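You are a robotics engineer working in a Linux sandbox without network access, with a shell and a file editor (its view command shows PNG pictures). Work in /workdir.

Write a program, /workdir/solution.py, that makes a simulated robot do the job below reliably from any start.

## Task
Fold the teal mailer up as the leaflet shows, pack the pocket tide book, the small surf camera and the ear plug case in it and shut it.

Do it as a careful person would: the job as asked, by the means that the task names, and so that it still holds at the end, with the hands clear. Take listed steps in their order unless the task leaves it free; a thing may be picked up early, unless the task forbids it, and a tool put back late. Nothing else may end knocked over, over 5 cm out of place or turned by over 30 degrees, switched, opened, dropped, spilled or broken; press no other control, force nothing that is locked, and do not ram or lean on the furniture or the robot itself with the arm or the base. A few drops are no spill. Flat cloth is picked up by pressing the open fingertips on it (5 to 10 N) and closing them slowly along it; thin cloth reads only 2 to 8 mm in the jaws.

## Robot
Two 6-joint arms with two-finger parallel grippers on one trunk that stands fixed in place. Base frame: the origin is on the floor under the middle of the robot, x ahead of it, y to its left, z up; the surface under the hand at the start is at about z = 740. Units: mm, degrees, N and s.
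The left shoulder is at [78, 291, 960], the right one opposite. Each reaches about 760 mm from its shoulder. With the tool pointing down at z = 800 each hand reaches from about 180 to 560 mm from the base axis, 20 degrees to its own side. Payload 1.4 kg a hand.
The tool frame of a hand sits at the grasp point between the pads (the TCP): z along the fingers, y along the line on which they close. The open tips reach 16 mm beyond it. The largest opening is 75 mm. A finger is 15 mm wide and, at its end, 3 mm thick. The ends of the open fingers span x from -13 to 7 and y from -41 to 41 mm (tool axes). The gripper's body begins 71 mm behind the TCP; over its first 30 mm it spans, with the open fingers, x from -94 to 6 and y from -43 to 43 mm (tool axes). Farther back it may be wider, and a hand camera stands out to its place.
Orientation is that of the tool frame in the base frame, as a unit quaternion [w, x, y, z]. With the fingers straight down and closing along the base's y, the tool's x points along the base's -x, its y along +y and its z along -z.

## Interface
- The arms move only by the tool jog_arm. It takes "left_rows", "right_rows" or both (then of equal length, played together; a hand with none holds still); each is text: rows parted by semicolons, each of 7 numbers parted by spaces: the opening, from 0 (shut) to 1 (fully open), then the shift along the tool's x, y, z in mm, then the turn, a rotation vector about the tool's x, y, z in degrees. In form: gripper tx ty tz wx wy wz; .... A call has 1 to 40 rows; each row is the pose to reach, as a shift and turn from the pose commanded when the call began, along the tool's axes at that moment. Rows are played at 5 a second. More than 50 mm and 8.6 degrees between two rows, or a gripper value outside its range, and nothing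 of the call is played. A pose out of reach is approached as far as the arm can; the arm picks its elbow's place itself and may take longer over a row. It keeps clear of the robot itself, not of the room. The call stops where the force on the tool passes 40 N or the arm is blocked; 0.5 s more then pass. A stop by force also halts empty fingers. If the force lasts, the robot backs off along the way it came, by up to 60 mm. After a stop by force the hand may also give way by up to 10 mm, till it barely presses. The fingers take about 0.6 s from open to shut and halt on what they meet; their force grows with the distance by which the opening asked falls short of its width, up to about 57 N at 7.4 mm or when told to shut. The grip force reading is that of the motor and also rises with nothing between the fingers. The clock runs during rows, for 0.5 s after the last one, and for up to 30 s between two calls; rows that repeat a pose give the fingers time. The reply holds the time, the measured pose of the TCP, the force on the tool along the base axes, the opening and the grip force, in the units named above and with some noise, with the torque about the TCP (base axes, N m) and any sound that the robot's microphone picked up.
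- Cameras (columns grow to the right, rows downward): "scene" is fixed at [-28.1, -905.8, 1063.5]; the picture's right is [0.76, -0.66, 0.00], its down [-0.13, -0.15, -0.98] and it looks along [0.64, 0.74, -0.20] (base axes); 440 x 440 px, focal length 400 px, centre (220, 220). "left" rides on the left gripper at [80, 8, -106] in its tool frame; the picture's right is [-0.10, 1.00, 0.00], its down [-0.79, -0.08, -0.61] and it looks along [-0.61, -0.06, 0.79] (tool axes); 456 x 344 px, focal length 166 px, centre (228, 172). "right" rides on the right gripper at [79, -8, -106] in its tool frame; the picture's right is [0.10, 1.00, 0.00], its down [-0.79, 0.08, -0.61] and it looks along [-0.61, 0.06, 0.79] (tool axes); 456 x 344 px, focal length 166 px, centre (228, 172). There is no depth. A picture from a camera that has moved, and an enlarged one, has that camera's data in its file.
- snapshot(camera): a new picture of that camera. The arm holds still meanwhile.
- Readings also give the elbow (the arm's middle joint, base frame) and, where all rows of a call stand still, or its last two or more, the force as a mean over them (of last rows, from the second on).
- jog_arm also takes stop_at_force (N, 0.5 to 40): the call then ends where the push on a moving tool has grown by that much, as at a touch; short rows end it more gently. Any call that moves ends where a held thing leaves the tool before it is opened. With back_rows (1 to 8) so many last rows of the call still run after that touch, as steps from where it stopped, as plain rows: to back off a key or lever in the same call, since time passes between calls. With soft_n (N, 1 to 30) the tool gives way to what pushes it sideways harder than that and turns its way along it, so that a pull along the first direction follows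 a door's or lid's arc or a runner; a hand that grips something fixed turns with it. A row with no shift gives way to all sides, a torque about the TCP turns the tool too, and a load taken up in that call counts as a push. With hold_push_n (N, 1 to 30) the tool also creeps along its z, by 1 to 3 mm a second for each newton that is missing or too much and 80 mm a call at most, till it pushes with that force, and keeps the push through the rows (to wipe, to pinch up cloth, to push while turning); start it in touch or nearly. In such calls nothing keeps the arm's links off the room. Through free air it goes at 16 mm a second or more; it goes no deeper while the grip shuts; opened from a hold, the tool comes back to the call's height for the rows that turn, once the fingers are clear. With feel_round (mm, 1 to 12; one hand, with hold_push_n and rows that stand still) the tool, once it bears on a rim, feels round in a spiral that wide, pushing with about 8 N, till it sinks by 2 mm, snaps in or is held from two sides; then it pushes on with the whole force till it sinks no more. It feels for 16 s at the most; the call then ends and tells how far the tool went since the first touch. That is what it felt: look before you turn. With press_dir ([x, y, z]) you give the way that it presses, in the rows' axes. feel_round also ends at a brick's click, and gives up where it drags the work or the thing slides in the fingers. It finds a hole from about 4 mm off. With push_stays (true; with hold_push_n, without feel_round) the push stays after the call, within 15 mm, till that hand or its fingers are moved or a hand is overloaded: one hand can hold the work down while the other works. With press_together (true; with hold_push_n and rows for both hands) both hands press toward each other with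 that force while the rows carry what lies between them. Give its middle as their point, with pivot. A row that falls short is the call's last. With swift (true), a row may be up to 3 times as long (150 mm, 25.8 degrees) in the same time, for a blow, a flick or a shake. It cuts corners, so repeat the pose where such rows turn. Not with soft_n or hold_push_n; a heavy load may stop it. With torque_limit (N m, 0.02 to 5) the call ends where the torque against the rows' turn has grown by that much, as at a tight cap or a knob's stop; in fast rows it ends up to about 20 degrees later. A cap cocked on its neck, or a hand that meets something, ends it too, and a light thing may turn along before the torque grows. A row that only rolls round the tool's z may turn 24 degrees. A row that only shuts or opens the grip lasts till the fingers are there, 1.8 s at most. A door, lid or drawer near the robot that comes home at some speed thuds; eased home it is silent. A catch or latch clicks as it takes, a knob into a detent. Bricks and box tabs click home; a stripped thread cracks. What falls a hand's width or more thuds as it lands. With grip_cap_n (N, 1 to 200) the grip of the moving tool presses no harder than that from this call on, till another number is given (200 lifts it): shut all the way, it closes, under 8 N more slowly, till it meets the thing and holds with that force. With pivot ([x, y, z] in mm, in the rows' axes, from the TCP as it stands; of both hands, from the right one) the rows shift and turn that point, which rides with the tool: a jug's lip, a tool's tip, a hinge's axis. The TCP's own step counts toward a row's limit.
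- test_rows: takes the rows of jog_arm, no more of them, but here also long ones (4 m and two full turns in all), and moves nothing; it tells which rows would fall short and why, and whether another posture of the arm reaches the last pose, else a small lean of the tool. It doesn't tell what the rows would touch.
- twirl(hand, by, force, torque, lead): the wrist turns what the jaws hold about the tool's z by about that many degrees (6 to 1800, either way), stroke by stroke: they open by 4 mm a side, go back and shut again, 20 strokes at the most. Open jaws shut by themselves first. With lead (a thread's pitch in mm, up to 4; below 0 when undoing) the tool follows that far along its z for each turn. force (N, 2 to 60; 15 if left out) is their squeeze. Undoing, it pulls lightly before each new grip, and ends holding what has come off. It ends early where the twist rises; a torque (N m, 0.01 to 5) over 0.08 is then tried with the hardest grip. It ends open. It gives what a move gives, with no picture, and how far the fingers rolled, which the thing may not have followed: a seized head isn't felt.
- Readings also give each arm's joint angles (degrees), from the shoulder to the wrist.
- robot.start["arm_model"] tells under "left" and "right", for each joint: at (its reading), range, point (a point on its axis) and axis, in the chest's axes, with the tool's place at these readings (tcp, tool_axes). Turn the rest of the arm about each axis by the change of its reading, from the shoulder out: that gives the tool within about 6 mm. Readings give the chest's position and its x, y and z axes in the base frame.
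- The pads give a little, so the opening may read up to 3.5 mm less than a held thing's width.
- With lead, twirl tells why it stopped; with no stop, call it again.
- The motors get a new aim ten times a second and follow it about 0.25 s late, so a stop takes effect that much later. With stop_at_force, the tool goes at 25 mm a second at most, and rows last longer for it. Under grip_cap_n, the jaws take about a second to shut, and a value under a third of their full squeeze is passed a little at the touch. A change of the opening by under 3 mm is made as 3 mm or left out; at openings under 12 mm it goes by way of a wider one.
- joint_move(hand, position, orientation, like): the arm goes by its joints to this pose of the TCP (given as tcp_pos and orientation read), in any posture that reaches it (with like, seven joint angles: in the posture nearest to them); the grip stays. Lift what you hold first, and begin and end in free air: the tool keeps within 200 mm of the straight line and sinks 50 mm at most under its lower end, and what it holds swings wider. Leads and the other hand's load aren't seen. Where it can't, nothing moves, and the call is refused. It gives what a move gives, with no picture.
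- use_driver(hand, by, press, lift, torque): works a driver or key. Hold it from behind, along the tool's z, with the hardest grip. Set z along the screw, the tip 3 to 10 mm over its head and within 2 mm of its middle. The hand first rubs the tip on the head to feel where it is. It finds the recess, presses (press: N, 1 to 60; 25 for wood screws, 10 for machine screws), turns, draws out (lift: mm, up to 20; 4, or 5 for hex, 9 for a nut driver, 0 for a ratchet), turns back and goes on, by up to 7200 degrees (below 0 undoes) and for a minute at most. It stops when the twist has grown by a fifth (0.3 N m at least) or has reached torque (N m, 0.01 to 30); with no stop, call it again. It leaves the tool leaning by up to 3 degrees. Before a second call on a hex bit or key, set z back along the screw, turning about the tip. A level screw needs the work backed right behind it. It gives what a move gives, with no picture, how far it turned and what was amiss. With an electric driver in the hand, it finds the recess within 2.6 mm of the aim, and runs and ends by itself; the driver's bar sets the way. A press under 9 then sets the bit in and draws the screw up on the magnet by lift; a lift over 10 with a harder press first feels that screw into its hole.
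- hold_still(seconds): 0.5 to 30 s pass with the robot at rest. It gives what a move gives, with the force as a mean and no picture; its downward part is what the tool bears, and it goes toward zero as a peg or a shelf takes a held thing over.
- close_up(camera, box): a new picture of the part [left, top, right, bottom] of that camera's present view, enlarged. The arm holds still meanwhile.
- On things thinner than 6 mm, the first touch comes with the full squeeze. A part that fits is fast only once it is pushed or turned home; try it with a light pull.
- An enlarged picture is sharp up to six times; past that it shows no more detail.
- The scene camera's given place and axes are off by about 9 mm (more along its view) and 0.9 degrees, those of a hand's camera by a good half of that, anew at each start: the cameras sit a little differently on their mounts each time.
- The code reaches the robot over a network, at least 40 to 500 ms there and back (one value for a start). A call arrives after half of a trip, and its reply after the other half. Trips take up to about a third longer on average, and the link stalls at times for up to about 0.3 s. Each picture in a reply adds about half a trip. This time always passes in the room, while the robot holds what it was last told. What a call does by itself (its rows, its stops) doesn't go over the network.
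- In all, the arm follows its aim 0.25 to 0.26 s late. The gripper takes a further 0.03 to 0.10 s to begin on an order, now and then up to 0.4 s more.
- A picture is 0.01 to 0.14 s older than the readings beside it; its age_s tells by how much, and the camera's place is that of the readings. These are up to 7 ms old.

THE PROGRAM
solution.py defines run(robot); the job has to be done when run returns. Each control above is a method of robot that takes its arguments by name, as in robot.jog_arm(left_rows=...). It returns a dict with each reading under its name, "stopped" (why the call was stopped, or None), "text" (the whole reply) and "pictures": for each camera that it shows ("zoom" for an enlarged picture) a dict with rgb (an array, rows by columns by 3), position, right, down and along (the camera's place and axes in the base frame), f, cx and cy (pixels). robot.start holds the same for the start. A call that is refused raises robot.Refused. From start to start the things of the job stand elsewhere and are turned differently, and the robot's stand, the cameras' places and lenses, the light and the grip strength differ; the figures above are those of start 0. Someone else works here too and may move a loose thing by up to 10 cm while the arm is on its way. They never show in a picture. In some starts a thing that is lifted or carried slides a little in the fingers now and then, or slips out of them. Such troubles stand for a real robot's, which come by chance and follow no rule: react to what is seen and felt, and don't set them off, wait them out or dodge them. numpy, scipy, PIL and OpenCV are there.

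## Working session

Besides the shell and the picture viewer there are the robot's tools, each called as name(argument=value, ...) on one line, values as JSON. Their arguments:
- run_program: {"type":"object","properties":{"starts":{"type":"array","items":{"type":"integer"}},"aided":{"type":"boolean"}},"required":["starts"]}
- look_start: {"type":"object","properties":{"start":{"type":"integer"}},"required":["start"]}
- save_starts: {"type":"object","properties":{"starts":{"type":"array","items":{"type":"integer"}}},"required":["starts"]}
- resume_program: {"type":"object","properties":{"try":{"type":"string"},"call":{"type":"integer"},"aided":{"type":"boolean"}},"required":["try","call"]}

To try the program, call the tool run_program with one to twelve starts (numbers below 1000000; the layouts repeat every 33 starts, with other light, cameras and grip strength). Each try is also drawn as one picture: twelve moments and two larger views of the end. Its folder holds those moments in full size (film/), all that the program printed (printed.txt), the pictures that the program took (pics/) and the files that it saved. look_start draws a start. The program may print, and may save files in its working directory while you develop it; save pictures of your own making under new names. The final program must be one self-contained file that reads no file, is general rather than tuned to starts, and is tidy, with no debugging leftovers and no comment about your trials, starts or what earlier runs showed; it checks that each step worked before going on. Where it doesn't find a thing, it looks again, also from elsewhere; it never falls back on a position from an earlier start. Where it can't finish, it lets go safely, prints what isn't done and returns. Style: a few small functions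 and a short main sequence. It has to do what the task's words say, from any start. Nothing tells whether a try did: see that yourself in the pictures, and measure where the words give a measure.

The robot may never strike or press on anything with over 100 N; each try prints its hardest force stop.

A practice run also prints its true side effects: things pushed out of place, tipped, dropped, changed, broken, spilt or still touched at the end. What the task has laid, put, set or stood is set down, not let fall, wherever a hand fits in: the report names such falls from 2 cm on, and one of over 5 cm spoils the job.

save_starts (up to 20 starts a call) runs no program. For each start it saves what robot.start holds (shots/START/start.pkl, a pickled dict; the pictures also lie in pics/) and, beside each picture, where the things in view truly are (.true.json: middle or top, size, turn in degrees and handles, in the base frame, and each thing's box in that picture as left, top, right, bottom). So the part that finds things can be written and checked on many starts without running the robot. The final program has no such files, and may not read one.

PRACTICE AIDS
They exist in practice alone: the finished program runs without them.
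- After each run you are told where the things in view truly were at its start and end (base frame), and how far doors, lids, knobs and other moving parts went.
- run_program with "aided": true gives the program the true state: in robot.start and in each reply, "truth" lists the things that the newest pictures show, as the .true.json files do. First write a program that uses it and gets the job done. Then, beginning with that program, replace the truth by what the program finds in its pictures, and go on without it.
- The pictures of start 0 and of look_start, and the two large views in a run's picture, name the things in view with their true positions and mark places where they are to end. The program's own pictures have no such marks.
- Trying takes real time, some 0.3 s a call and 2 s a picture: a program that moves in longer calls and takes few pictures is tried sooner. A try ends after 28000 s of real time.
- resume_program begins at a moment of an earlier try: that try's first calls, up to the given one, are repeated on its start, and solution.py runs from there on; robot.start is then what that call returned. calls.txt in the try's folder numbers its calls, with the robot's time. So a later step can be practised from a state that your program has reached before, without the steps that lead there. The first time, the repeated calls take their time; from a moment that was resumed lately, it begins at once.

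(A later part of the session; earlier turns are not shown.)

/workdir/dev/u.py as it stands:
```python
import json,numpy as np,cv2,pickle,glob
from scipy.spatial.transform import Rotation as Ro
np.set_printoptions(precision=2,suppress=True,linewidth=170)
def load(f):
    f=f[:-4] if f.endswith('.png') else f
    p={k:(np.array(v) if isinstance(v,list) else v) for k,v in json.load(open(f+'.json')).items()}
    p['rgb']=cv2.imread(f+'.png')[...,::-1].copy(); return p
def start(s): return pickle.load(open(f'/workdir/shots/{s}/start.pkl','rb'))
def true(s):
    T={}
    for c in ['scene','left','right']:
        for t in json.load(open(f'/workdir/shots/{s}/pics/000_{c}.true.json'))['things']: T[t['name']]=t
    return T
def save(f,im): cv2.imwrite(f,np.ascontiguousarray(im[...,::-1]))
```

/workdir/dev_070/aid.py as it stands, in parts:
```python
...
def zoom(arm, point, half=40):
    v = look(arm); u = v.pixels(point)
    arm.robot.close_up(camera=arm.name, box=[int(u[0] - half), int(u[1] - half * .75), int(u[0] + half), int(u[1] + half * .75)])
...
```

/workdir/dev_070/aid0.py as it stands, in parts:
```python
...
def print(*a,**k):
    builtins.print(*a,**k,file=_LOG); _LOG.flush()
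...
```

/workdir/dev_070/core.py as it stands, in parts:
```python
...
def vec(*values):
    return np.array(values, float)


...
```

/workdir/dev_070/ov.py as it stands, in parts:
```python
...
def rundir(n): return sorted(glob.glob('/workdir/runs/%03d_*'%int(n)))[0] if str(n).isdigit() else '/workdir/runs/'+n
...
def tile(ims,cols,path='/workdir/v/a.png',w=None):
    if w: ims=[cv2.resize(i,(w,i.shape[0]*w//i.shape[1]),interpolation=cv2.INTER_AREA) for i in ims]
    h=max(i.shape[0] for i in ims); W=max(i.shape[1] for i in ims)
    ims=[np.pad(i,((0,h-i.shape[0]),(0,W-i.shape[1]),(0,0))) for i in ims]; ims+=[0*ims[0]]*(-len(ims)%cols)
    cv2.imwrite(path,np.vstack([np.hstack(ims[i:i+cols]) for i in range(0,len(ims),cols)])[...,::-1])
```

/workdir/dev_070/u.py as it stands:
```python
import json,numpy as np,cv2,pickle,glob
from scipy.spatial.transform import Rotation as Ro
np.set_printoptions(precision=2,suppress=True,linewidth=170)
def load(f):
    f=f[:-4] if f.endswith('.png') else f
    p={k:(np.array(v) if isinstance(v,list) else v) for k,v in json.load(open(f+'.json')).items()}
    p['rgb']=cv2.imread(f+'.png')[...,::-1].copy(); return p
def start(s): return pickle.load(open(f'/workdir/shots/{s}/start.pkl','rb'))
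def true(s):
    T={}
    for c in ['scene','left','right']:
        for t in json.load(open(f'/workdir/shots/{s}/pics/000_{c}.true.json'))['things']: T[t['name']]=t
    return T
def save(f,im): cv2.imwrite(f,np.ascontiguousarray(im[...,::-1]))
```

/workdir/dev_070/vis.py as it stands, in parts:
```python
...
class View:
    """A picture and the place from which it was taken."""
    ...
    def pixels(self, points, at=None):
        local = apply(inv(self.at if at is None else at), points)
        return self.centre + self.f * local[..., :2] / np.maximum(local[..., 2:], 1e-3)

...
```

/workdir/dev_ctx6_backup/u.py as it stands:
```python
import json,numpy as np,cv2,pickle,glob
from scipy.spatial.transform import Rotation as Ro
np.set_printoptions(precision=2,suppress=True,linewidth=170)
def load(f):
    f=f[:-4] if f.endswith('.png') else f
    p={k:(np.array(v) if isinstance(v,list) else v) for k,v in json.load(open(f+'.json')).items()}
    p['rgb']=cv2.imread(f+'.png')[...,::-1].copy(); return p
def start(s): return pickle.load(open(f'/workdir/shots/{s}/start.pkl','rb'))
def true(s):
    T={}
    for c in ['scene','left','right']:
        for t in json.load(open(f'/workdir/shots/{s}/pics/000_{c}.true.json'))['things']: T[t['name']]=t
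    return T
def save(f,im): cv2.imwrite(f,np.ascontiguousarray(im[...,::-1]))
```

```bash
cd /workdir/dev; cat lid.py main.py aid.py
```

```text
# ---------------------------------------------------------------- the lid

HINGE = vec(54.8, 0, 64.4)      # of the lid, in a station's frame


def forward_by(angle):
    """The direction of a flap that stood upright and is folded toward the front by the angle."""
    return turn(-angle * Y) @ Z


def hold_wall(arm, station, force=12):
    """Grip the side wall near its front end and press the mailer down by it."""
    T = station.hand(arm, (-24, arm.side * 87.4, 38), 0, 50)
    arm.jump(raised(T, 70))
    arm.move((raised(T, 45), 34), rest=0)
    arm.move((T, 34), (T, 0), speed=60, rest=3)
    arm.move((T, 0, -force * Z), speed=30)


def release_wall(arm):
    arm.move(raised(arm.aim, 0), speed=40, rest=0)
    arm.move((arm.aim, 34), rest=2)
    lift(arm)


def fold_tuck(arm, station, dwell=8):
    """Take the tuck flap between the jaws and turn it about its crease."""
    def at(angle, opening, force=0, out=0):
        crease = station.frame @ pose(turn(-angle * Y), HINGE + 104.7 * Z)
        return crease @ pose(slanted(arm.side, 50, 0, 90), (0, arm.side * 40, 22)) @ pose(p=-out * Z), opening, station.way(force * X)

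    arm.jump(at(0, 0, 0, 90)[0])
    arm.move(at(0, 50, 0, 70), at(0, 50), rest=0)
    arm.move(at(0, 0), rest=3)
    arm.move(*[at(angle, 0, 3) for angle in range(10, 81, 10)], speed=100)
    watch(arm.robot.hold_still(seconds=dwell), [arm])
    arm.move(*[at(angle, 0) for angle in range(70, 39, -10)], speed=100)
    arm.move(at(40, 50), rest=2)
    arm.move(at(40, 50, 0, 80), rest=0)


def fold_wing(arm, station, peak=155, dwell=8):
    def at(angle, force):
        c, s = np.cos(np.radians(angle)), np.sin(np.radians(angle))
        along, push = vec(-s, arm.side * c, 0), vec(-c, -arm.side * s, 0)
        late = np.clip((angle - 85) / 60, 0, 1)
        slant = (62 - 4 * late, 4 + 6 * late, 0, 45 * late * arm.side)
        root = vec(HINGE[0] - 1.5 * force * c, arm.side * 79.6, 106)
        return station.hand(arm, root + 40 * along - 5 * push, *slant), 0, station.way(force * push)

    start = station.hand(arm, (HINGE[0] + 30, arm.side * 120, 106), 62, 4)
    arm.jump(raised(backed(start, 70), 10))
    arm.move((backed(start, 50), 0), start, at(-5, 0), rest=0)
    arm.follow(*[at(angle, 2.5) for angle in np.linspace(10, peak, 8)], speed=80)
    watch(arm.robot.hold_still(seconds=dwell), [arm])
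    arm.move(*[at(angle, 0) for angle in (140, 115, 90, 65)], backed(at(65, 0)[0], 60), speed=110, rest=0)


def shut_lid(arm, station):
    """With one finger on the tuck flap and one behind the lid, lead the flap in behind the front wall."""
    def jaws(front, opening, pitch, force):
        R = turn(-pitch * Y) @ slanted(arm.side, 20, 0, 90)
        return station.frame @ pose(R, front + opening / 2 * forward_by(pitch - 90)), opening, station.way(force)

    def wedging(lid, tuck, pitch, clear, force):
        front = HINGE + 104.7 * forward_by(lid) + 42 * forward_by(lid + tuck) + 2 * forward_by(lid + tuck - 90)
        out = forward_by(lid - 90)
        return jaws(front, min((clear + 1.5 - (front - HINGE) @ out) / (forward_by(pitch - 90) @ out), 72), pitch, force)

    def pressing(lid, opening, pitch, push):
        rear = HINGE + 72 * forward_by(lid) + 2 * forward_by(lid - 90)
        return jaws(rear - opening * forward_by(pitch - 90), opening, pitch, push * forward_by(lid + 90))

    first = wedging(0, 15, 10, 40, 0 * Z)
    arm.jump(raised(first[0], 25))
    arm.move((raised(first[0], 20), 72), first, rest=0)
    arm.follow(*[wedging(*step[:4], -step[4] * Z) for step in (
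        (0, 35, 10, 30, 0), (6, 50, 10, 30, 1.2), (12, 65, 8, 20, 2), (15, 80, 6, 8, 2.5), (17, 95, 4, 0, 3), (18, 110, 3, 0, 3.3),
        (20, 124, 3, 0, 3.3), (20, 124, 3, 0, 3.3))], speed=50)
    angles(arm.robot, 'li', 'tu')
    for lid in (30, 42, 54, 66):
        arm.move(wedging(lid, 124, lid - 17, 0, 1.5 * forward_by(lid + 90) - 1.5 * forward_by(lid)), speed=50); angles(arm.robot, 'li', 'tu', tag=lid)
    arm.move(*[pressing(*step) for step in ((67, 52, 25, 2.5), (68, 72, 20, 2.5), (80, 72, 20, 4), (90, 72, 20, 5), (90, 72, 20, 9))], speed=40)
    watch(arm.robot.hold_still(seconds=4), [arm])
    arm.move(raised(arm.aim, 10), speed=30)
    arm.move(raised(arm.aim, 70), speed=60)


# ---------------------------------------------------------------- the job

class Job:
    """The arms and what is known of the things on the table."""

    def __init__(self, robot):
        self.robot, self.arms = robot, both_arms(robot)
        self.mailer, self.edge, self.wood, self.places = None, None, None, {}
        self.coming, self.height = {}, 0

    def expect(self, angles, height=0):
        """Note which creases the step at hand changes, and to what; give the frame to work in."""
        self.coming, self.height = angles, height
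        return Station(self.mailer)

    def see(self):
        """Look at the mailer with both hands' cameras, and measure its place and the creases at hand."""
        views = []
        for arm in self.arms:
            park(arm.other)
            arm.jump(viewpoint(arm, self.mailer, self.height))
            views.append(look(arm, UPPER if self.coming or self.mailer["back"] > 45 else WHOLE))
        park(self.arms[1])
        guess, creases = self.mailer.but(self.coming), list(self.coming)
        self.mailer = compare(self, views, guess, creases, fit_mailer(views, guess, creases))
        return self.mailer

    def withdraw(self):
        """Set down what is carried, let go and bring both hands clear."""
        for arm in sorted(self.arms, key=lambda arm: arm.aim[2, 2], reverse=True):
            try:
                arm.bearing, held = np.zeros(3), arm.carrying and arm.width > 30
                arm.sent, arm.aim, arm.force, arm.carrying = arm.sensed, arm.at, np.zeros(3), False
                if held:
                    arm.move(raised(arm.at, TABLE + 5 - arm.at[2, 3]), speed=25, stop_at_force=12)
            except Trouble:
                pass
            try:
                if arm.at[2, 3] < TABLE + 225:
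                    arm.move((arm.at, min(arm.width + 14, 75) if arm.width > 1.5 else 0), rest=3, grip_cap_n=200)
                    arm.move(backed(arm.aim, 12), raised(backed(arm.aim, 40), 40), raised(backed(arm.aim, 60), 100), speed=60)
                park(arm)
            except (Trouble, self.robot.Refused) as trouble:
                note("withdraw", trouble)

    def achieve(self, what, step, *details, tries=5):
        """Repeat a step, from a safe state, till it tells that it worked."""
        self.coming, self.height = {}, 0
        for _ in range(tries):
            try:
                if step(self, *details):
                    return note("OK", what, "t%.0f" % _LAST["reply"]["time_s"])
                note("AGAIN", what)
            except (Trouble, self.robot.Refused) as trouble:
                note("TROUBLE", what, trouble)
                self.withdraw()
                if self.mailer:
                    self.see()
        raise Trouble(what)


def look_round(job):
    job.mailer, views = survey(job.arms)
    job.edge, job.wood = table_edge(views), wood_colour(views)
    job.places = {name: spot(name, views, job.edge) for name in SIZES}
    surveyed(job)
    return True


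def find(job, name, packing=False):
    """The arm for a thing, and its grasp as seen from just above it (None where it cannot be had so)."""
    place = job.places[name]
    for _ in range(6):
        if place is None:
            place = spot(name, [view for arm in job.arms for view in overview(arm)], job.edge)
            if place is None:
                continue
        arm = job.arms[0 if place[1] > 40 else 1]
        T, width = grasp(arm, name, place, packing) if len(place) == 3 else (None, 0)
        if arm.width < 70:
            arm.move((arm.aim, 75), rest=3)
        above = gripping(arm, vec(*place[:2], TABLE + 15), np.degrees(np.arctan2(place[1] - 300 * arm.side, place[0] - 60)), 5)
        before, place = place, locate(name, hover(arm, above if T is None else T), place, job.wood)
        job.places[name] = place
        if place is not None and len(before) == 3 and np.linalg.norm(place[:2] - before[:2]) < 15:
            item_truth(job, name, place)
            return arm, *grasp(arm, name, place, packing)
    raise Trouble(f"the {name} was not found")


def waiting_place(job, arm, name):
    """A free place at the side, from which the thing can be packed later."""
    others = [place[:2] for other, place in job.places.items() if other != name and place is not None]
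    x = max(job.edge + 70, 345)
    for place in [(x + ahead, aside) for aside in ((560, 650) if arm.side > 0 else (-340, -420)) for ahead in (0, 100)]:
        if all(np.linalg.norm(vec(*place) - other) > 92 for other in others):
            return vec(*place, 90 if name == "camera" else 0)
    raise Trouble(f"there is no room for the {name}")


def set_aside(job, name, anyway=False):
    """Take a thing out of the space that folding needs."""
    if not anyway and job.places[name] is not None and not -315 < job.places[name][1] < 535:
        return True
    arm, T, width = find(job, name)
    if T is None:
        raise Trouble(f"the {name} is out of reach")
    goal, place = waiting_place(job, arm, name), job.places[name]
    hand = np.degrees(np.arctan2(T[1, 1], T[0, 1])) - 90
    job.places[name] = None
    take(arm, name, T, width)
    down = on_table(*goal[:2], (90 if width == 40 else 0) - hand) @ inv(on_table(*place[:2], 0)) @ T
    arm.move(raised(T, 30), raised(down, 30), speed=150)
    set_down(arm, down)
    job.places[name] = goal
    park(arm)
    return True


def bring_blank(job):
    """Slide the flat blank a stroke nearer to where it is folded, lid to the left."""
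    x = max(job.edge + 158, 400)
    goal = vec(x, 80 - 0.6 * (x - 400), 0)
    for _ in range(6):
        mailer = job.see()
        place = vec(mailer["x"], mailer["y"], wrap(mailer["yaw"]))
        if np.all(np.abs(place - goal) < (15, 25, 8)):
            return True
        corners, places = stroke(job.arms, place, goal if abs(place[2]) < 30 else vec(x + 5, 135, 0), job.edge)
        if corners is None:
            return np.all(np.abs(place - goal) < (30, 40, 18))
        note("stroke", place, places[-1])
        slide(job.arms, corners, places, job.edge)
        job.mailer = Mailer(*places[-1])


def raise_back(job):
    if job.mailer["back"] < 78:
        fold_back(*job.arms, job.expect({"back": 86}), job.mailer["back"])
        job.mailer = job.mailer.but({("back ear", 1): -15, ("back ear", -1): -15})
    return job.see()["back"] >= 78


def raise_front(job):
    if job.mailer["front"] < 76:
        fold_front(*job.arms[::-1], job.expect({"front": 84, "back": 86}), job.mailer["front"])
    return job.see()["front"] >= 76


def face_front(job):
    """Turn the mailer so that its front wall faces the robot."""
    goal = Mailer(max(job.edge + 112, 432), 95, -90)
    job.expect({"front": 86, "back": 86})
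    set_mailer(job.arms[0], job.mailer, goal.frame)
    job.mailer = job.mailer.but({name: goal[name] for name in ("x", "y", "yaw")})
    mailer = job.see()
    return np.linalg.norm((mailer.frame - goal.frame)[:2, 3]) < 30 and abs(wrap(mailer["yaw"] + 90)) < 8


def fold_ears(job, arm):
    """Fold the two ears on the arm's side in, and set the walls upright again."""
    ears = [("front ear", -arm.side), ("back ear", -arm.side)]
    station = job.expect({**dict.fromkeys(ears, 90), "front": 84, "back": 88})
    hold_floor(arm.other, station)
    for end, ear in zip((-1, 1), ears):
        if job.mailer[ear] < 80:
            fold_ear(arm, station, end)
        erect(arm, station, end)
    park(arm)
    release_floor(arm.other, station)
    mailer = job.see()
    return min(mailer[ear] for ear in ears) >= 80 and min(mailer["front"], mailer["back"]) > 80


def raise_outer(job, arm):
    outer = ("outer", -arm.side)
    station = job.expect({outer: 33, "back": job.mailer["back"]})
    if job.mailer[outer] < 20:
        hold_floor(arm.other, station)
        raise_side(arm, station)
        park(arm)
        release_floor(arm.other, station)
    return job.see()[outer] >= 20


def roll_inner(job, arm):
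    outer = ("outer", -arm.side)
    station = job.expect({outer: 90, "back": 89})
    hold_floor(arm.other, station)
    roll_wall(arm, station)
    release_floor(arm.other, station)
    lock_wall(arm, station)
    job.mailer = job.mailer.but({"front": 89, **{(part, -arm.side): 90 for part in ("top", "inner", "front ear", "back ear")}})
    return job.see()[outer] > 84


def pack(job, name):
    arm, T, width = find(job, name, packing=True)
    if T is None:
        set_aside(job, name, anyway=True)
        return False
    job.places[name] = None
    take(arm, name, T, width)
    stow(arm, Station(job.mailer), name)
    job.see()
    item_truth(job, name, None)
    return True


def fold_flaps(job, arm):
    """Fold the lid's wing on the arm's side, and the tuck flap if it is still straight."""
    wing = ("wing", -arm.side)
    station = job.expect({"lid": 0, "tuck": 40, wing: 95}, 130)
    hold_wall(arm.other, station)
    if job.mailer["tuck"] < 28:
        fold_tuck(arm, station)
    if job.mailer[wing] < 88:
        fold_wing(arm, station)
    park(arm)
    release_wall(arm.other)
    mailer = job.see()
    return mailer[wing] >= 88 and mailer["tuck"] >= 28


def shut(job):
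    shut_lid(job.arms[0], job.expect({"lid": 90, "tuck": 90}))
    return job.see()["lid"] > 85


def steps(job):
    left, right = job.arms
    yield "finding the mailer", look_round
    for name in sorted(SIZES, key=lambda name: 0 if job.places[name] is None else -abs(job.places[name][1])):
        yield f"setting the {name} aside", set_aside, name
    yield "placing the blank", bring_blank
    yield "raising the back wall", raise_back
    yield "raising the front wall", raise_front
    yield "turning the mailer", face_front
    for what, step, arms in (("ears", fold_ears, (left, right)), ("outer wall", raise_outer, (right, left)), ("inner wall", roll_inner, (left, right))):
        for arm in arms:
            yield f"folding the {arm.name} {what}", step, arm
    for name in SIZES:
        yield f"packing the {name}", pack, name
    for arm in (left, right):
        yield f"folding the lid's {arm.name} wing", fold_flaps, arm
    yield "shutting the lid", shut


def run(robot):
    job = Job(robot)
    try:
        for step in staged(job, steps(job)):
            job.achieve(*step)
    except Trouble as trouble:
        job.withdraw()
        print(f"Not done: {trouble}, and the steps after it.")
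import builtins, pickle
np.set_printoptions(precision=1, suppress=True, linewidth=200)
_LOG = open('log.txt', 'w')
_LAST = {'calls': 0}
def note(*a, **k):
    builtins.print(*a, **k, file=_LOG); _LOG.flush()
def truth(r):
    t = r.get('truth', [])
    t = t['things'] if isinstance(t, dict) else t
    _LAST.setdefault('things', {}).update({x['name']: x for x in t})
    return {x['name'].replace('teal mailer ', '').replace('teal ', ''): x for x in t}
NAMES = {'front wall': 'front', 'back wall': 'back', 'lid': 'lid', 'tuck flap': 'tuck'}
for _w, _s in (('right', 1), ('left', -1)):
    for _a, _b in (('front ear', 'front ear'), ('back ear', 'back ear'), ('lid wing', 'wing'), ('outer wall', 'outer'), ('wall top', 'top'), ('inner wall', 'inner')):
        NAMES[_w + ' ' + _a] = (_b, _s)
def short(n): return n[:2] if isinstance(n, str) else ('R' if n[1] > 0 else 'L') + ''.join(w[0] for w in n[0].split())
def true_state(r):
    T = truth(r); s = _LAST.setdefault('state', {}); s.update({NAMES[n]: t['now'] for n, t in T.items() if n in NAMES})
    if 'mailer' in T: s.update(x=T['mailer']['centre'][0], y=T['mailer']['centre'][1], yaw=T['mailer']['yaw'])
    return s
def watch(reply, arms):
    _LAST['reply'] = reply
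    if not _LAST.get('on'): return
    s = _LAST.get('dot', '') + 't%.0f' % reply['time_s']
    for a in arms:
        s += ' %s%s e%s F%s w%.0f' % (a.name[0], a.at[:3, 3].round(1), (a.at - a.aim)[:3, 3].round(1), np.round(reply[a.name + '_wrist_force']), a.width)
    if len(arms) == 1 and np.linalg.norm(arms[0].other.force) > 5: s += ' H%s' % np.round(reply[arms[0].other.name + '_wrist_force'])
    T = truth(reply)
    if 'mailer' in T:
        m = T['mailer']; now = vec(*m['centre'][:2], m['yaw'], m['tilt'])
        if np.abs(now - _LAST.get('m', 0)).max() > 1.5: _LAST['m'] = now; s += ' M(%.0f %.0f %.0f t%d)' % tuple(now)
    seen = _LAST.setdefault('seen', {})
    for n in NAMES:
        if n in T and abs(T[n]['now'] - seen.get(n, 0)) > 1.5:
            seen[n] = T[n]['now']; s += ' %s%.0f' % (short(NAMES[n]), seen[n])
    for l in reply['text'].split('\n'):
        if not l.startswith(('left_', 'right_', 'time', 'chest', 'truth', 'stops so far')) and 'joints allow' not in l and l.strip(): s += ' |' + l[:400]
    note(s)
def refresh(robot):
    r = _LAST['reply'] = robot.snapshot(camera='scene'); _LAST['on'] = True
    return r
def save_state(arms, mailer):
    pickle.dump(([(a.errors, a.lens) for a in arms], mailer.state), open('state.pkl', 'wb'))

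def boot(robot, path):
    arms = both_arms(robot)
    cal, state = pickle.load(open(path, 'rb'))[:2]
    for a, (e, l) in zip(arms, cal):
        a.errors, a.lens = e, l; a.aim = a.at
    _LAST['on'] = True
    return arms, Mailer(0, 0, 0).but(state)


def gauge(robot, mailer):
    t = true_state(refresh(robot))
    return mailer.frame @ inv(on_table(t['x'], t['y'], t['yaw']))
def aided(G, robot=None):
    t = true_state(refresh(robot) if robot else _LAST['reply'])
    M = G @ on_table(t['x'], t['y'], t['yaw'])
    return Mailer(0, 0, 0).but({**t, 'x': M[0, 3], 'y': M[1, 3], 'yaw': yaw_of(M)})
def boot18(robot):
    arms, m0 = boot(robot, '/workdir/runs/014_start18/state.pkl')
    G = m0.frame @ inv(on_table(433, 79, 175))
    return arms, G, aided(G, robot)
ITEM_NAMES = {'book': 'pocket tide book', 'camera': 'small surf camera', 'case': 'ear plug case'}
def true_item(G, robot, name):
    truth(refresh(robot)); t = _LAST['things'][ITEM_NAMES[name]]
    M = G @ on_table(*t['centre'][:2], t['yaw'])
    return vec(M[0, 3], M[1, 3], yaw_of(M))


def guarded(f):
    def run(robot):
        try: f(robot)
        except Exception as e:
            import traceback
            note(traceback.format_exc()[-700:]); builtins.print('ERR', repr(e)[:200])
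        pickle.dump(list(_LAST.get('things', {}).values()), open('things.pkl', 'wb'))
    return run


def quiet(f, *a, **k):
    before = dict(_LAST.get('seen', {})); note('.>', f.__name__); _LAST['dot'] = '.'
    try: return f(*a, **k)
    finally:
        _LAST['dot'] = ''
        note(f.__name__, 't%.0f' % _LAST['reply']['time_s'], _LAST.get('m'), ' '.join('%s%.0f' % (short(NAMES[n]), v) for n, v in _LAST.get('seen', {}).items() if abs(v - before.get(n, 0)) > 1.5))
def aim_camera(arm, eye, target, up=Z):
    along = unit(target - eye); right = unit(np.cross(along, up)) ; right = -right
    return pose(np.array([right, np.cross(along, right), along]).T, eye) @ inv(arm.lens)
def zoom(arm, point, half=40):
    v = look(arm); u = v.pixels(point)
    arm.robot.close_up(camera=arm.name, box=[int(u[0] - half), int(u[1] - half * .75), int(u[0] + half), int(u[1] + half * .75)])
def angles(robot, *names, tag=''):
    r = robot.snapshot(camera='scene'); T = truth(r)
    note(tag, ' '.join('%s%.1f' % (short(NAMES[n]), T[n]['now']) for n in NAMES if n in T and short(NAMES[n]) in names), [l for l in r['text'].split('\n') if 'ound' in l or 'lick' in l])



CONFIG = dict(truth=False, resume=None, until=None)
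_VIEWS = []
def keep(view, reply):
    _LAST['reply'] = reply; _LAST['t'] = true_state(reply)
    view.n = len(_VIEWS); cv2.imwrite('v%03d.png' % view.n, (np.nan_to_num(view.rgb)[..., ::-1].clip(1, 255) * ~np.isnan(view.rgb)).astype(np.uint8))
    _VIEWS.append(dict(at=view.at, f=view.f, centre=view.centre, arm=view.arm.name, q=view.q))
def true_mailer():
    t = _LAST['state']; M = _LAST['G'] @ on_table(t['x'], t['y'], t['yaw'])
    return Mailer(0, 0, 0).but({**t, 'x': M[0, 3], 'y': M[1, 3], 'yaw': yaw_of(M)})
def record(**k):
    _LAST.setdefault('records', []).append(k); pickle.dump((_VIEWS, _LAST['records']), open('data.pkl', 'wb'))
def surveyed(job):
    t = _LAST.get('state')
    if t and 'x' in t: _LAST['G'] = job.mailer.frame @ inv(on_table(t['x'], t['y'], t['yaw']))
    _LAST['on'] = True; _LAST['dot'] = '.'
    note('edge', job.edge, 'wood', job.wood, 'spots', *[None if p is None else p - (apply(_LAST['G'], _LAST['things'][ITEM_NAMES[n]]['centre'])[:2] if 'G' in _LAST and ITEM_NAMES[n] in _LAST['things'] else 0) for n, p in job.places.items()])
def compare(job, views, guess, creases, fit):
    t = true_mailer() if 'G' in _LAST else None
    record(kind='mailer', views=[v.n for v in views], guess=guess.state, creases=creases, fit=fit.state, true=t and t.state)
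    if t is None:
        note(' see (%.0f %.0f %.0f)' % (fit['x'], fit['y'], fit['yaw']), *['%s%.0f' % (short(n), fit[n]) for n in creases]); return fit
    note(' see (%.0f %.0f %.0f) err(%.0f %.0f %.0f)' % (t['x'], t['y'], t['yaw'], fit['x'] - t['x'], fit['y'] - t['y'], wrap(fit['yaw'] - t['yaw'])), *['%s%.0f/%.0f' % (short(n), t[n], fit[n]) for n in creases])
    return t if CONFIG['truth'] else fit
def item_truth(job, name, place):
    t = _LAST['things'].get(ITEM_NAMES[name])
    if not t or 'G' not in _LAST: return
    p = apply(_LAST['G'], t['centre']); yaw = t['yaw'] + yaw_of(_LAST['G'])
    if place is None: return note('  in box', apply(inv(Station(true_mailer()).frame), p), t['yaw'], t['tilt'])
    record(kind='item', name=name, views=[len(_VIEWS) - 1], true=vec(*p[:2], yaw), fit=place, wood=job.wood)
    note('  err', place[:2] - p[:2], '%.0f' % (wrap(2 * (place[2] - yaw)) / 2))
def staged(job, steps):
    """skips to a saved stage on resume, saves the state before each stage, ends early"""
    start = 0
    if CONFIG['resume']:
        d, start = CONFIG['resume']; st = pickle.load(open('/workdir/runs/%s/stage%02d.pkl' % (d, start), 'rb'))
        for a, c in zip(job.arms, st['cal']): a.errors, a.lens, a.stated = c; a.aim = a.at
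        job.mailer, job.edge, job.wood, job.places = Mailer(0, 0, 0).but(st['mailer']), st['edge'], st['wood'], st['places']
        _LAST.update(st['last']); _LAST['reply'] = job.robot.start
    for k, step in enumerate(steps):
        if k < start: continue
        if CONFIG['until'] and step[0].startswith(CONFIG['until']): return
        if k:
            pickle.dump(dict(cal=[(a.errors, a.lens, a.stated) for a in job.arms], mailer=job.mailer.state, edge=job.edge, wood=job.wood, places=job.places,
                             last={n: v for n, v in _LAST.items() if n not in ('reply', 'records')}), open('stage%02d.pkl' % k, 'wb'))
            note('.stage', k, _LAST['reply']['time_s'])
        yield step
```

```bash
cd /workdir/dev; cat lg.sh; D=076_start0 ALL=1 W=230 ./lg.sh 70; ls ../runs/076_start0 | head -50 | tr '\n' ' '
```

```text
#!/bin/sh
# last run's log, compact; ALL=1 shows the quiet lines too
cd /workdir/runs; d=${D:-$(ls | tail -1)}; echo $d; cat $d/log.txt | { [ -n "$ALL" ] && cat || grep -v '^\.'; } | sed -E 's/\.[0-9]([] ])/\1/g; s/([0-9])\.([] ])/\1\2/g; s/  +/ /g; s/\[ /[/g; s/ \]/]/g; s/-0([] ])/0\1/g' | cut -c1-${W:-190} | tail -${1:-40}
076_start0
 see (506 -33 142) err(3 0 0)
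stroke [509 -32 142] [405 135 92]
.t103 l[430 111 788] e[-3 -2 1] F[-4 2 0] w75
.t104 l[429 112 747] e[-4 0 -4] F[-2 1 1] w0
.t106 l[427 113 732] e[-6 0 -8] F[-1 0 4] w0
 touch left -3 -7.2
.t108 r[584 -176 789] e[0 1 2] F[7 3 0] w75
.t109 r[582 -176 750] e[-2 1 0] F[-8 -2 2] w0
.t111 r[581 -177 745] e[-2 1 4] F[-5 -1 6] w0
 touch right -3 4.5
.t118 l[392 286 734] e[0 0 0] F[1 -1 -1] w0 r[433 -8 750] e[0 0 0] F[3 1 0] w0 M(389 56 155 t0) |stopped in row 28 (right hand): the force on the tool passed its limit at 40 N (the readings are from after the stop); the commanded 
TROUBLE placing the blank a move was stopped: stopped in row 28 (right hand): the force on the tool passed its limit at 40 N (the readings are from after the stop); the commanded pose is now the measured one
.t119 l[391 285 734] e[-1 0 0] F[-1 1 0] w0
.t123 l[389 285 899] e[0 0 4] F[-1 0 -2] w0
.t124 l[272 381 975] e[2 1 0] F[2 1 2] w0
.t126 r[433 -7 750] e[0 1 0] F[4 2 -1] w0
.t130 r[431 -10 907] e[-1 0 -3] F[0 0 -1] w0
.t131 r[270 -381 974] e[0 -1 0] F[4 0 2] w0
.t133 l[452 1 1013] e[-1 -3 5] F[-8 6 -4] w0
.t135 l[271 382 975] e[1 2 0] F[4 1 2] w0
.t137 r[454 -69 1011] e[0 0 3] F[-9 -4 -5] w0
.t138 r[270 -380 975] e[0 0 0] F[4 -1 2] w0
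 see (385 59 155) err(1 1 -0)
.t140 l[330 96 1008] e[0 0 0] F[-3 3 -3] w0
.t142 l[274 383 974] e[4 3 0] F[3 -1 1] w0
.t144 r[328 24 1011] e[-2 2 3] F[-5 -5 -4] w0
.t146 r[271 -381 975] e[1 -1 0] F[4 -1 2] w0
 see (385 59 155) err(-1 0 -0)
stroke [384 58 154] [405 135 104]
.t148 l[284 181 791] e[4 -3 4] F[0 1 2] w0
.t149 l[277 184 750] e[-2 0 -1] F[1 -1 2] w0
.t151 l[277 184 736] e[-2 0 -5] F[0 0 1] w0
 touch left -3 -4.1
.t153 r[490 -62 791] e[0 4 5] F[-9 -5 1] w0
.t154 r[487 -65 751] e[-2 2 0] F[-5 -3 1] w0
.t156 r[486 -65 745] e[-3 1 4] F[1 1 7] w0
 touch right -3 5.4
.t162 l[444 285 736] e[15 -1 -4] F[-2 1 1] w0 r[388 -4 749] e[6 12 7] F[5 2 3] w0 M(300 98 154 t0)
.t164 l[435 297 786] e[1 1 0] F[2 0 -1] w0 r[371 -26 784] e[-4 0 -1] F[0 0 -1] w0 M(305 94 142 t32) Lo-3
.t165 r[274 -381 974] e[4 -1 0] F[3 0 1] w0 M(192 8 43 t131) |heard: thud
.t166 l[353 171 1011] e[3 0 3] F[-1 0 0] w0 M(194 7 42 t131)
.t168 l[274 380 974] e[4 0 0] F[4 0 2] w0
.t170 r[346 101 1012] e[-3 3 4] F[-6 -6 -4] w0
.t172 r[273 -382 974] e[3 -2 0] F[4 -1 2] w0
 see (190 10 42) err(-169 93 15)
AGAIN placing the blank
.t175 l[-37 137 1009] e[-3 -2 1] F[0 -1 1] w0
.t177 l[266 380 974] e[-3 0 0] F[-1 -2 -1] w0
TROUBLE placing the blank it found no way there; nothing moved
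.t178 l[266 380 974] e[-3 0 0] F[-1 -1 -1] w0
.t179 r[272 -382 974] e[2 -2 0] F[2 -1 1] w0
.t182 l[-36 136 1009] e[-2 -3 1] F[-1 -2 2] w0
.t185 l[265 380 974] e[-4 0 0] F[-1 0 -2] w0
~~~~~~~~^^^^^^^
 File "solution.py", line 1357, in achieve
 self.see()
 ~~~~~~~~^^
 File "solution.py", line 1320, in see
 arm.jump(viewpoint(arm, self.mailer, self.height))
 ~~~~~~~~^^^^^^^^^^^^^^^^^^^^^^^^^^^^^^^^^^^^^^^^^^
 File "solution.py", line 215, in jump
 reply = self.robot.joint_move(hand=self.name, position=apply(sent, -TIP).tolist(), orientation=[w, x, y, z],
 like=np.insert(q, 2, 0).tolist())
 ~~~~~~~~~~~~^^
Refused: it found no way there; nothing moved

calls.txt data.pkl film film.png log.txt pics printed.txt solution.py stage01.pkl stage02.pkl stage03.pkl stage04.pkl things.pkl v000.png v001.png v002.png v003.png v004.png v005.png v006.png v007.png v008.png v009.png v010.png v011.png v012.png v013.png v014.png v015.png v016.png v017.png v018.png v019.png v020.png v021.png v022.png v023.png v024.png v025.png v026.png v027.png v028.png v029.png v030.png v031.png v032.png v033.png v034.png v035.png 
```

```bash
cd /workdir/dev; cat ov.py t14.py sm.py mk.sh; head -12 ../runs/076_start0/log.txt | cut -c1-330; head -8 ../runs/076_start22/log.txt | cut -c1-330;  head -8 ../runs/076_start7/log.txt | cut -c1-330; head -8 ../runs/076_start14/log.txt | cut -c1-330
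```

```text
"""offline views from a run"""
from off import *
import off, pickle, json, glob, os
def keep(*a): pass
off.keep=keep
def rundir(n): return sorted(glob.glob('/workdir/runs/%03d_*'%int(n)))[0] if str(n).isdigit() else '/workdir/runs/'+n
class Run:
    def __init__(s,n):
        s.d=rundir(n); s.meta,s.records=pickle.load(open(s.d+'/data.pkl','rb'))
        s.arms=fake()
        if os.path.exists(s.d+'/stage01.pkl'):
            st=pickle.load(open(s.d+'/stage01.pkl','rb')); s.st=st
            for a,c in zip(s.arms,st['cal']): a.errors,a.lens=np.r_[c[0],0,0,0][:18],c[1]
    def view(s,k):
        m=s.meta[k]; rgb=cv2.imread(s.d+'/v%03d.png'%k)[...,::-1].astype(np.float32); rgb[rgb.max(2)==0]=np.nan
        v=View(dict(rgb=rgb,f=m['f'],cx=m['centre'][0]+.5,cy=m['centre'][1]+.5),m['at']); v.q=m['q']; v.arm=s.arms[m['arm']=='right']; v.n=k
        return v
def M(state): return Mailer(0,0,0).but(state)
def overlay(v,m,span=3,k=2):
    im=cv2.resize(np.nan_to_num(v.rgb,nan=255).astype(np.uint8),None,fx=k,fy=k); f,p,_,ev=trace(v,m,span)
    for q in v.pixels(rim(m,f)): cv2.circle(im,tuple(np.round((np.clip(q,-9,9999)+.5)*k).astype(int).tolist()),0,(255,255,255))
    for q,w in zip(p,ev):
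        if abs(w)>.2: cv2.circle(im,tuple(np.round((q+.5)*k).astype(int).tolist()),1,(255,255,0) if w>0 else (255,0,0))
    return im
def tile(ims,cols,path='/workdir/v/a.png',w=None):
    if w: ims=[cv2.resize(i,(w,i.shape[0]*w//i.shape[1]),interpolation=cv2.INTER_AREA) for i in ims]
    h=max(i.shape[0] for i in ims); W=max(i.shape[1] for i in ims)
    ims=[np.pad(i,((0,h-i.shape[0]),(0,W-i.shape[1]),(0,0))) for i in ims]; ims+=[0*ims[0]]*(-len(ims)%cols)
    cv2.imwrite(path,np.vstack([np.hstack(ims[i:i+cols]) for i in range(0,len(ims),cols)])[...,::-1])
from ov import *
import time
r=Run(sys.argv[1]); wide=[r.view(k) for k in range(4)]; m=find_blank(wide); print(m['x'],m['y'],m['yaw'])
off.note=print
for a in r.arms: a.errors=np.zeros(15)
vs=[r.view(k) for k in range(4,22)]
for rnd in range(2):
  ims=[];good=[]
  for v in vs:
    v.at=v.arm.camera(v.q); g=v.at; ok=place_camera(v,m); t=trace(v,m,3); d=inv(g)@v.at
    print(v.n,ok,(t[3]>.2).sum(),(t[3]<-.5).sum(),np.mean(np.abs(misses(v,m,t,v.at))<.8).round(2),d[:3,3],turn_of(d[:3,:3]))
    ims.append(overlay(v,m,3,1)); good+=[v]*int(ok)
  m=calibrate(r.arms,good,m)
tile(ims,4,w=400)
"""sm.py first [last]: what went wrong in these runs"""
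import sys,re,glob
a=int(sys.argv[1]); b=int(sys.argv[2]) if len(sys.argv)>2 else 999
for d in sorted(glob.glob('/workdir/runs/*')):
    n=int(d.split('/')[-1][:3])
    if not a<=n<=b: continue
    try: L=[l.rstrip() for l in open(d+'/log.txt') if not l.startswith('.')]
    except OSError: continue
    out=[];touch=[];last='';box=[];see='';ok=''
    for l in L:
        l=re.sub(r'\s+',' ',re.sub(r'\.\d*(?=[\] ]|$)','',l) if not l.startswith('  touch') else l).replace('[ ','[').replace(' ]',']').strip()
        if l.startswith('touch'):
            if l.split()[2] in ('-3.0','-5.0'): touch.append((l.split()[1][0],float(l.split()[3])))
        elif l.startswith('see'):
            see=l; m=re.search(r'err\((\S+) (\S+) (\S+)\)',l)
            bad=[p for p in re.findall(r'([A-Za-z]+)(-?\d+)/(-?\d+)',l) if abs(int(p[1])-int(p[2]))>7 and not (p[0][1:]=='o' and int(p[1])==0)]
            if m and (max(abs(int(m[1])),abs(int(m[2])))>5 or bad): out.append('  ?'+l+' after '+ok[:25])
        elif l.startswith('err'):
            v=list(map(int,re.findall(r'-?\d+',l)))
            if max(map(abs,v[:2]))>9: out.append('  ?item '+l+' after '+ok[:25])
        elif l.startswith('in box'): box.append(l[7:])
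        elif l.startswith('OK'): ok=l[3:]
        elif l.startswith('AGAIN'): out.append('  '+l+' | '+see)
        elif l.startswith(('TROUBLE','withdraw','NOTE')): out.append('  '+l.replace('a move was stopped: ','').replace('the force on the tool passed its limit at','')[:135])
        elif l.startswith('edge'): last=l
        elif 'Error' in l or l.startswith('sight False'): out.append('  '+l[:150])
    tz=' '.join('%s%.0f..%.0f'%(s,min(v),max(v)) for s in 'lr' for v in [[z for a_,z in touch if a_==s]] if v)
    print(d.split('/')[-1],'->',ok,'|',tz,'|',' ; '.join(box)); print(*out,sep='\n') if out else None
#!/bin/sh
# mk.sh "python statements that set CONFIG" [extra file]
cd /workdir/dev; cat core.py model.py vis.py survey.py aid.py fold.py slide.py items.py lid.py main.py $2 > ../solution.py; printf '%s\nrun = guarded(run)\n' "CONFIG.update($1)" >> ../solution.py; python3 -m py_compile ../solution.py
sight False [0. 0. 0.]
sight True [ 0.9 -2.1  4.8]
calibration 18 [-0.4  0.3  0.   1.4 -0.6 -0.6  0.1  1.7 -1.6  0.1 -0.3  0.   0.1 -0.4 -0.  -8.9  3.8  6.2] [ 1.  -0.8 -0.1  1.2  2.1  3.  -0.1 -1.7 -4.   0.1 -0.1  0.1 -0.2 -0.7  0.1  2.6 -0.9 -2. ] [1.3 1.  1.2 0.1 0.2 0.2]
calibration 18 [-0.4  0.3  0.   1.4 -0.6 -0.6  0.1  1.7 -1.6  0.1 -0.3  0.   0.1 -0.4 -0.  -8.9  3.8  6.3] [ 1.  -0.8 -0.1  1.2  2.1  3.  -0.1 -1.7 -4.   0.1 -0.1  0.1 -0.2 -0.7  0.1  2.6 -0.9 -2. ] [1.3 1.  1.2 0.1 0.2 0.2]
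edge 194 wood [246. 181. 113.] spots [-19.4   8. ] [-4.4  2. ] [217.6 -84. ]
OK finding the mailer t49
.stage 1 48.7
.t56 l[454.7 437.2 835.3] e[-2.6 -3.4  1.7] F[-4. -2.  0.] w75 M(510 -36 142 t0)
  located book [  1.  481.1 437.4 -21.9]
.t58 l[480.8 438.3 822.5] e[0.6 0.6 3.5] F[-8. -4. -0.] w75
  located book [  0.7 479.6 435.4 -22.2]
  err [-3.8  0.4] -0
sight True [ 1.7  2.  -3.1]
sight True [-0.6 -2.7 -0.3]
calibration 16 [ 0.4 -1.1  0.9  2.4 -0.5 -0.5 -0.1 -0.9 -1.6  0.4 -0.1 -0.  -0.4 -1.  -0.   3.2  2.7 -4.6] [-0.8 -0.4 -0.6  6.5  0.7 -2.6  0.1  0.9 -3.5 -0.2 -0.1 -0.   0.4 -0.2 -0.   1.6 -3.8  3.6] [3.  2.3 1.9 0.4 0.6 0.5]
calibration 17 [ 0.4 -1.   0.9  2.4 -0.4 -0.5 -0.1 -0.9 -1.5  0.3 -0.1 -0.  -0.3 -1.  -0.   3.3  2.8 -4.8] [-0.8 -0.1 -1.   6.6  0.7 -2.5  0.1  0.9 -3.3 -0.2 -0.1 -0.   0.5 -0.3 -0.   2.6 -3.5  2.7] [3.2 2.4 2.  0.5 0.6 0.5]
edge 134 wood [192. 139.  87.] spots [-13.4 -17.6] [ 3.5 -1.4] [ 185.2 -491. ]
OK finding the mailer t55
.stage 1 54.9
OK setting the camera aside t55
sight True [-1.4  4.5  0.4]
sight True [-0.4 -3.5  1.4]
calibration 14 [ 1.  -0.  -0.2  0.8  0.7  5.2 -0.1  1.6 -2.7 -0.3 -0.2 -0.1 -0.2  0.3 -0.1  1.3  0.1 -3.6] [-0.4  0.8 -1.5  4.6  2.  -0.7  0.1 -1.6 -1.5 -0.1 -0.1 -0.   0.7  0.4 -0.   3.3 -0.4 -3. ] [0.6 0.4 0.9 0.2 0.2 0.3]
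calibration 18 [ 1.5 -0.  -0.2  0.8  0.7  5.3 -0.2  1.1 -2.7 -0.3 -0.2 -0.1 -0.3  0.3 -0.1  1.3  0.1 -3.6] [-0.8 -0.3 -0.3  4.6  1.6 -0.6  0.2 -1.1 -4.6 -0.3 -0.1 -0.   0.9  0.4 -0.   2.7  0.1 -4.1] [0.8 0.7 1.2 0.2 0.1 0.3]
edge 138 wood [246. 183. 117.] spots [-22.6  -8.3] [-1.4  2.5] [ 394.1 1119.1]
OK finding the mailer t62
.stage 1 61.5
OK setting the camera aside t62
sight True [-7.1 -4.3  4.3]
sight True [-0.3  2.9 -2.3]
calibration 18 [ 1.5 -1.   0.8 -2.3 -0.1 -1.4 -0.2 -1.1  0.3  0.   0.2 -0.1  0.2 -0.1  0.   2.4  0.7 -2.6] [-0.9 -0.1  0.2  1.3  0.5 -3.2  0.2  1.1  0.2 -0.6 -0.5 -0.   0.1 -0.7 -0.   3.7 -1.9 -5.1] [1.1 1.6 1.1 0.3 0.2 0.3]
calibration 18 [ 1.5 -1.   0.9 -2.3 -0.1 -1.4 -0.2 -1.1  0.3  0.1  0.2 -0.1  0.2 -0.1  0.   2.5  0.8 -2.6] [-0.9 -0.1  0.2  1.3  0.5 -3.2  0.2  1.1  0.  -0.5 -0.5 -0.   0.1 -0.7 -0.   3.7 -1.8 -5.2] [1.1 1.5 1.1 0.3 0.2 0.3]
edge 174 wood [190. 139.  84.] spots [ -2.3 -27.2] [-1.2 -0.5] [-7.2 14.7]
OK finding the mailer t46
.stage 1 45.5
.t53 l[455.7 346.3 834.8] e[-5.2  0.1  1.2] F[-5.  0. -1.] w75 M(392 20 -118 t0)
```

```bash
cd /workdir/runs/076_start0; ls pics | grep png | head -50 | tr '\n' ' '; cat ../../dev/t14b.py; cat pics/$(ls pics | grep zoom | grep json | head -1)
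```

```text
000_left.png 000_right.png 000_scene.png 004_left.png 007_left.png 010_right.png 012_right.png 016_zoom.png 017_left.png 019_zoom.png 020_left.png 023_zoom.png 024_left.png 026_zoom.png 027_left.png 029_zoom.png 030_left.png 033_zoom.png 034_left.png 036_zoom.png 037_left.png 039_zoom.png 040_left.png 043_zoom.png 044_left.png 047_zoom.png 048_right.png 051_zoom.png 052_right.png 054_zoom.png 055_right.png 057_zoom.png 058_right.png 061_zoom.png 062_right.png 064_zoom.png 065_right.png 067_zoom.png 068_right.png 071_zoom.png 072_right.png 074_zoom.png 075_right.png 079_zoom.png 081_zoom.png 095_zoom.png 097_zoom.png 112_left.png 116_right.png 136_left.png from ov import *
from u import load,start
r=Run(67); wide=[r.view(k) for k in range(4)]; m=find_blank(wide)
st=start(18)
class S: start=st
A=both_arms(S)
for a,b in zip(A,r.arms): b.lens=inv(a.sensed)@camera_pose(st['pictures'][a.name]); b.errors=np.zeros(15)
fs=[f for f in sorted(glob.glob(r.d+'/pics/*.png')) if 'zoom' not in f and '000_' not in f][:22]
vs=[r.view(k) for k in range(4,22)]
for v in vs:
    v.q=inverse(v.arm.side,camera_pose(load(fs[v.n]))@inv(v.arm.lens)); v.at=v.arm.camera(v.q); place_camera(v,m)
for ls in (0.01,5):
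  spread = vec(*[3] * 6, 3, 3, 3, 0.7, 0.7, 0.7, 0.5, 0.5, 0.5,ls,ls,ls)
  def misfit(x):
    blank = on_table(*x[36:]) @ inv(m.frame); rest = [x[:36] / np.tile(spread, 2)]
    for view in vs:
        e = x[:18] if view.arm is r.arms[0] else x[18:36]
        miss = inv(blank @ view.at @ inv(pose(turn(e[12:15]),e[15:])@view.arm.lens)) @ view.arm.true_pose(view.q, e)
        rest += [miss[:3, 3] / 1.2, turn_of(miss[:3, :3]) / 0.4]
    return np.concatenate(rest)
  f=least_squares(misfit,np.r_[np.zeros(36),m['x'],m['y'],m['yaw']],loss='soft_l1',f_scale=1.5)
  print(f.x[:18],f.x[18:36],f.x[36:]); R=f.fun[36:].reshape(-1,6)*[1.2,1.2,1.2,.4,.4,.4]; print(R.std(0))
print(R)
{"position": [292.2, 26.1, 1042.9], "right": [0.1067, 0.9942, -0.0163], "down": [0.7621, -0.0712, 0.6434], "along": [0.6385, -0.0811, -0.7653], "f": 569.3, "cx": 228.0, "cy": 196.1, "age_s": 0.029}
```

```bash
cd /workdir/dev; cat u.py; cat > t19.py <<'E'
from ov import *
from u import load
ims=[]
for d in sys.argv[1:]:
    d=rundir(d); fs=sorted(glob.glob(d+'/pics/*zoom.png'))[:18]
    for k in (0,9):
        z=[load(f) for f in fs[k:k+9]]
        mx=np.max([np.asarray(x['rgb'],np.float32) for x in z],0); 
        ims.append(mx.astype(np.uint8))
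tile(ims,4,w=400)
E
python3 t19.py 076_start0 076_start22 076_start7 076_start14
```

```text
import json,numpy as np,cv2,pickle,glob
from scipy.spatial.transform import Rotation as Ro
np.set_printoptions(precision=2,suppress=True,linewidth=170)
def load(f):
    f=f[:-4] if f.endswith('.png') else f
    p={k:(np.array(v) if isinstance(v,list) else v) for k,v in json.load(open(f+'.json')).items()}
    p['rgb']=cv2.imread(f+'.png')[...,::-1].copy(); return p
def start(s): return pickle.load(open(f'/workdir/shots/{s}/start.pkl','rb'))
def true(s):
    T={}
    for c in ['scene','left','right']:
        for t in json.load(open(f'/workdir/shots/{s}/pics/000_{c}.true.json'))['things']: T[t['name']]=t
    return T
def save(f,im): cv2.imwrite(f,np.ascontiguousarray(im[...,::-1]))
```

View /workdir/v/a.png

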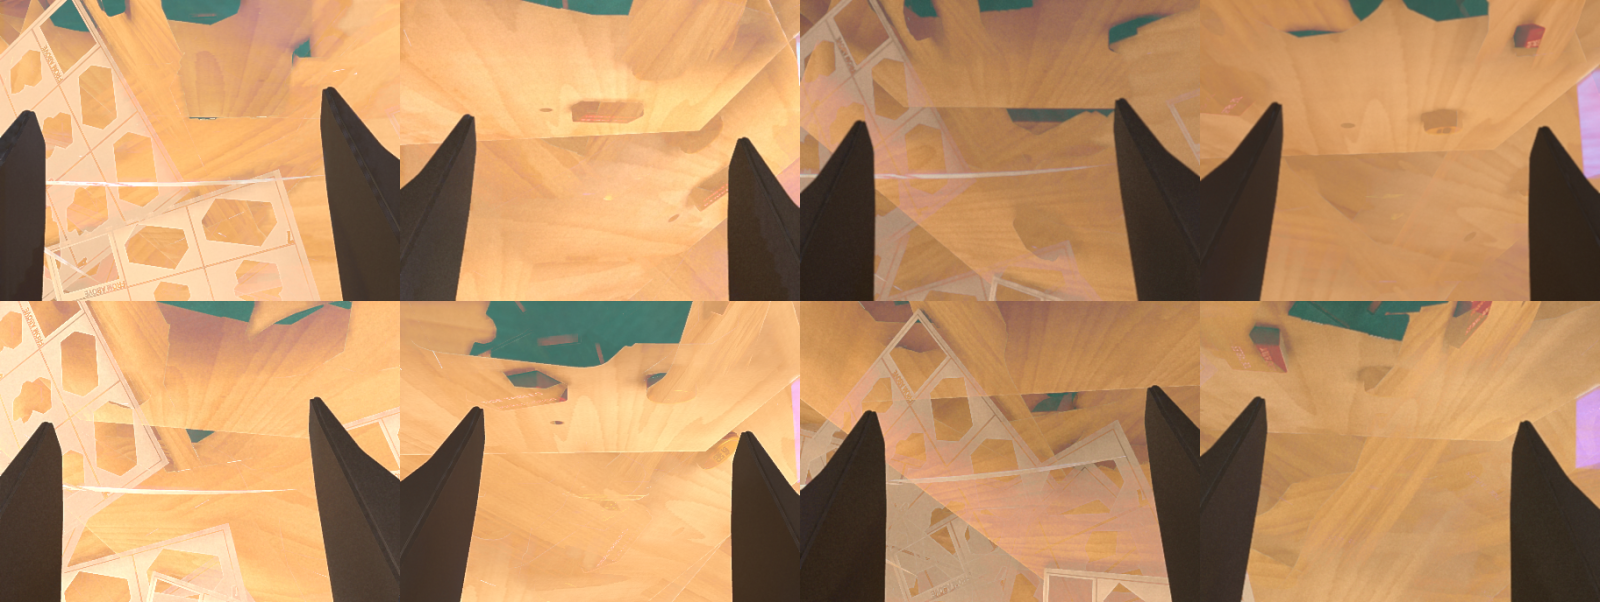

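```bash
cd /workdir/dev; cat > t19.py <<'E'
from ov import *
from u import load
for d in sys.argv[1:]:
    d=rundir(d); fs=sorted(glob.glob(d+'/pics/*zoom.png'))[:18]
    st=pickle.load(open(d+'/stage01.pkl','rb'))
    for k in (0,1):
        z=[load(f) for f in fs[9*k:9*k+9]]
        stated=st['cal'][k][2]
        view=View(z[0],stated)
        light = cv2.GaussianBlur(np.max([np.asarray(zoom["rgb"], np.float32).max(2) for zoom in z], 0), (0, 0), 1)
        ends = vec((4.5, -38.4, 0), (4.5, 38.4, 0))
        dark = light < 0.6*np.percentile(light,5)+0.4*np.median(light)
        labels=cv2.connectedComponents(dark.astype(np.uint8))[1]
        found=[]
        for half in np.array_split(labels[-1],2):
            rows,cols=np.nonzero(labels==np.bincount(half[half>0]).argmax())
            found.append((cols[rows<=rows.min()+1].mean(),rows.min()))
        fit = least_squares(lambda shift: (view.pixels(ends + shift) - found).ravel(), np.zeros(3))
        print(d[-12:],k,view.pixels(ends).ravel(),np.ravel(found),fit.x,fit.fun, z[0]['f'], stated[:3,3])
E
python3 t19.py 076_start0 076_start22 076_start7 076_start14 070_start18
```

```text
s/076_start0 0 [ 76.39 139.78 383.93 113.45] [ 30.5 126.  376.2 100. ] [ 11.08  -5.01 -11.88] [ 0.18  2.11 -0.18 -2.03] 569.3 [  77.22    7.07 -122.41]
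s/076_start0 1 [ 71.17 116.95 380.37 142.46] [ 76.18 131.   392.   157.  ] [-0.93  2.13 -4.77] [-0.02  0.19  0.02 -0.2 ] 569.3 [  77.44   -7.14 -121.29]
/076_start22 0 [ 70.65 138.04 377.78 112.49] [ 67.75 138.   366.69 113.  ] [-1.8  -1.97  3.23] [-0.01 -0.06  0.    0.06] 569.3 [  76.86    8.38 -122.75]
/076_start22 1 [ 73.59 120.04 381.31 145.7 ] [ 85.   117.   392.18 145.  ] [0.64 2.72 0.28] [-0.09  1.12  0.1  -1.15] 569.3 [  78.22   -7.96 -121.43]
s/076_start7 0 [ 71.56 139.67 378.92 113.38] [ 52.3  138.   360.82 110.  ] [ 1.39 -4.5  -0.37] [-0.06 -0.75  0.06  0.72] 569.3 [  77.21    8.41 -122.33]
s/076_start7 1 [ 72.93 119.16 380.64 144.99] [ 86.5  121.   395.79 149.  ] [ 0.31  3.53 -1.31] [-0.09  1.02  0.09 -1.05] 569.3 [  78.27   -7.7  -121.43]
/076_start14 0 [ 73.51 142.13 379.83 116.3 ] [ 79.47 126.   404.5   97.  ] [ 7.07  4.3  -4.34] [-0.04 -0.51  0.04  0.5 ] 569.3 [  77.97    8.2  -122.41]
/076_start14 1 [ 75.86 117.13 384.99 143.45] [ 65.69 110.   371.67 137.  ] [ 0.22 -2.97  2.41] [-0.03  0.38  0.03 -0.39] 569.3 [  77.41   -8.4  -121.13]
/070_start18 0 [ 73.29 136.22 380.96 110.  ] [ 57.  135.  368.5 106. ] [ 1.89 -3.36 -1.38] [-0.1  -1.17  0.1   1.13] 569.3 [  76.79    7.85 -122.64]
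/070_start18 1 [ 71.05 118.4  379.23 144.26] [ 72.5  115.   389.31 143.  ] [ 2.66  1.17 -3.07] [-0.05  0.64  0.06 -0.66] 569.3 [  78.28   -7.37 -121.25]
```

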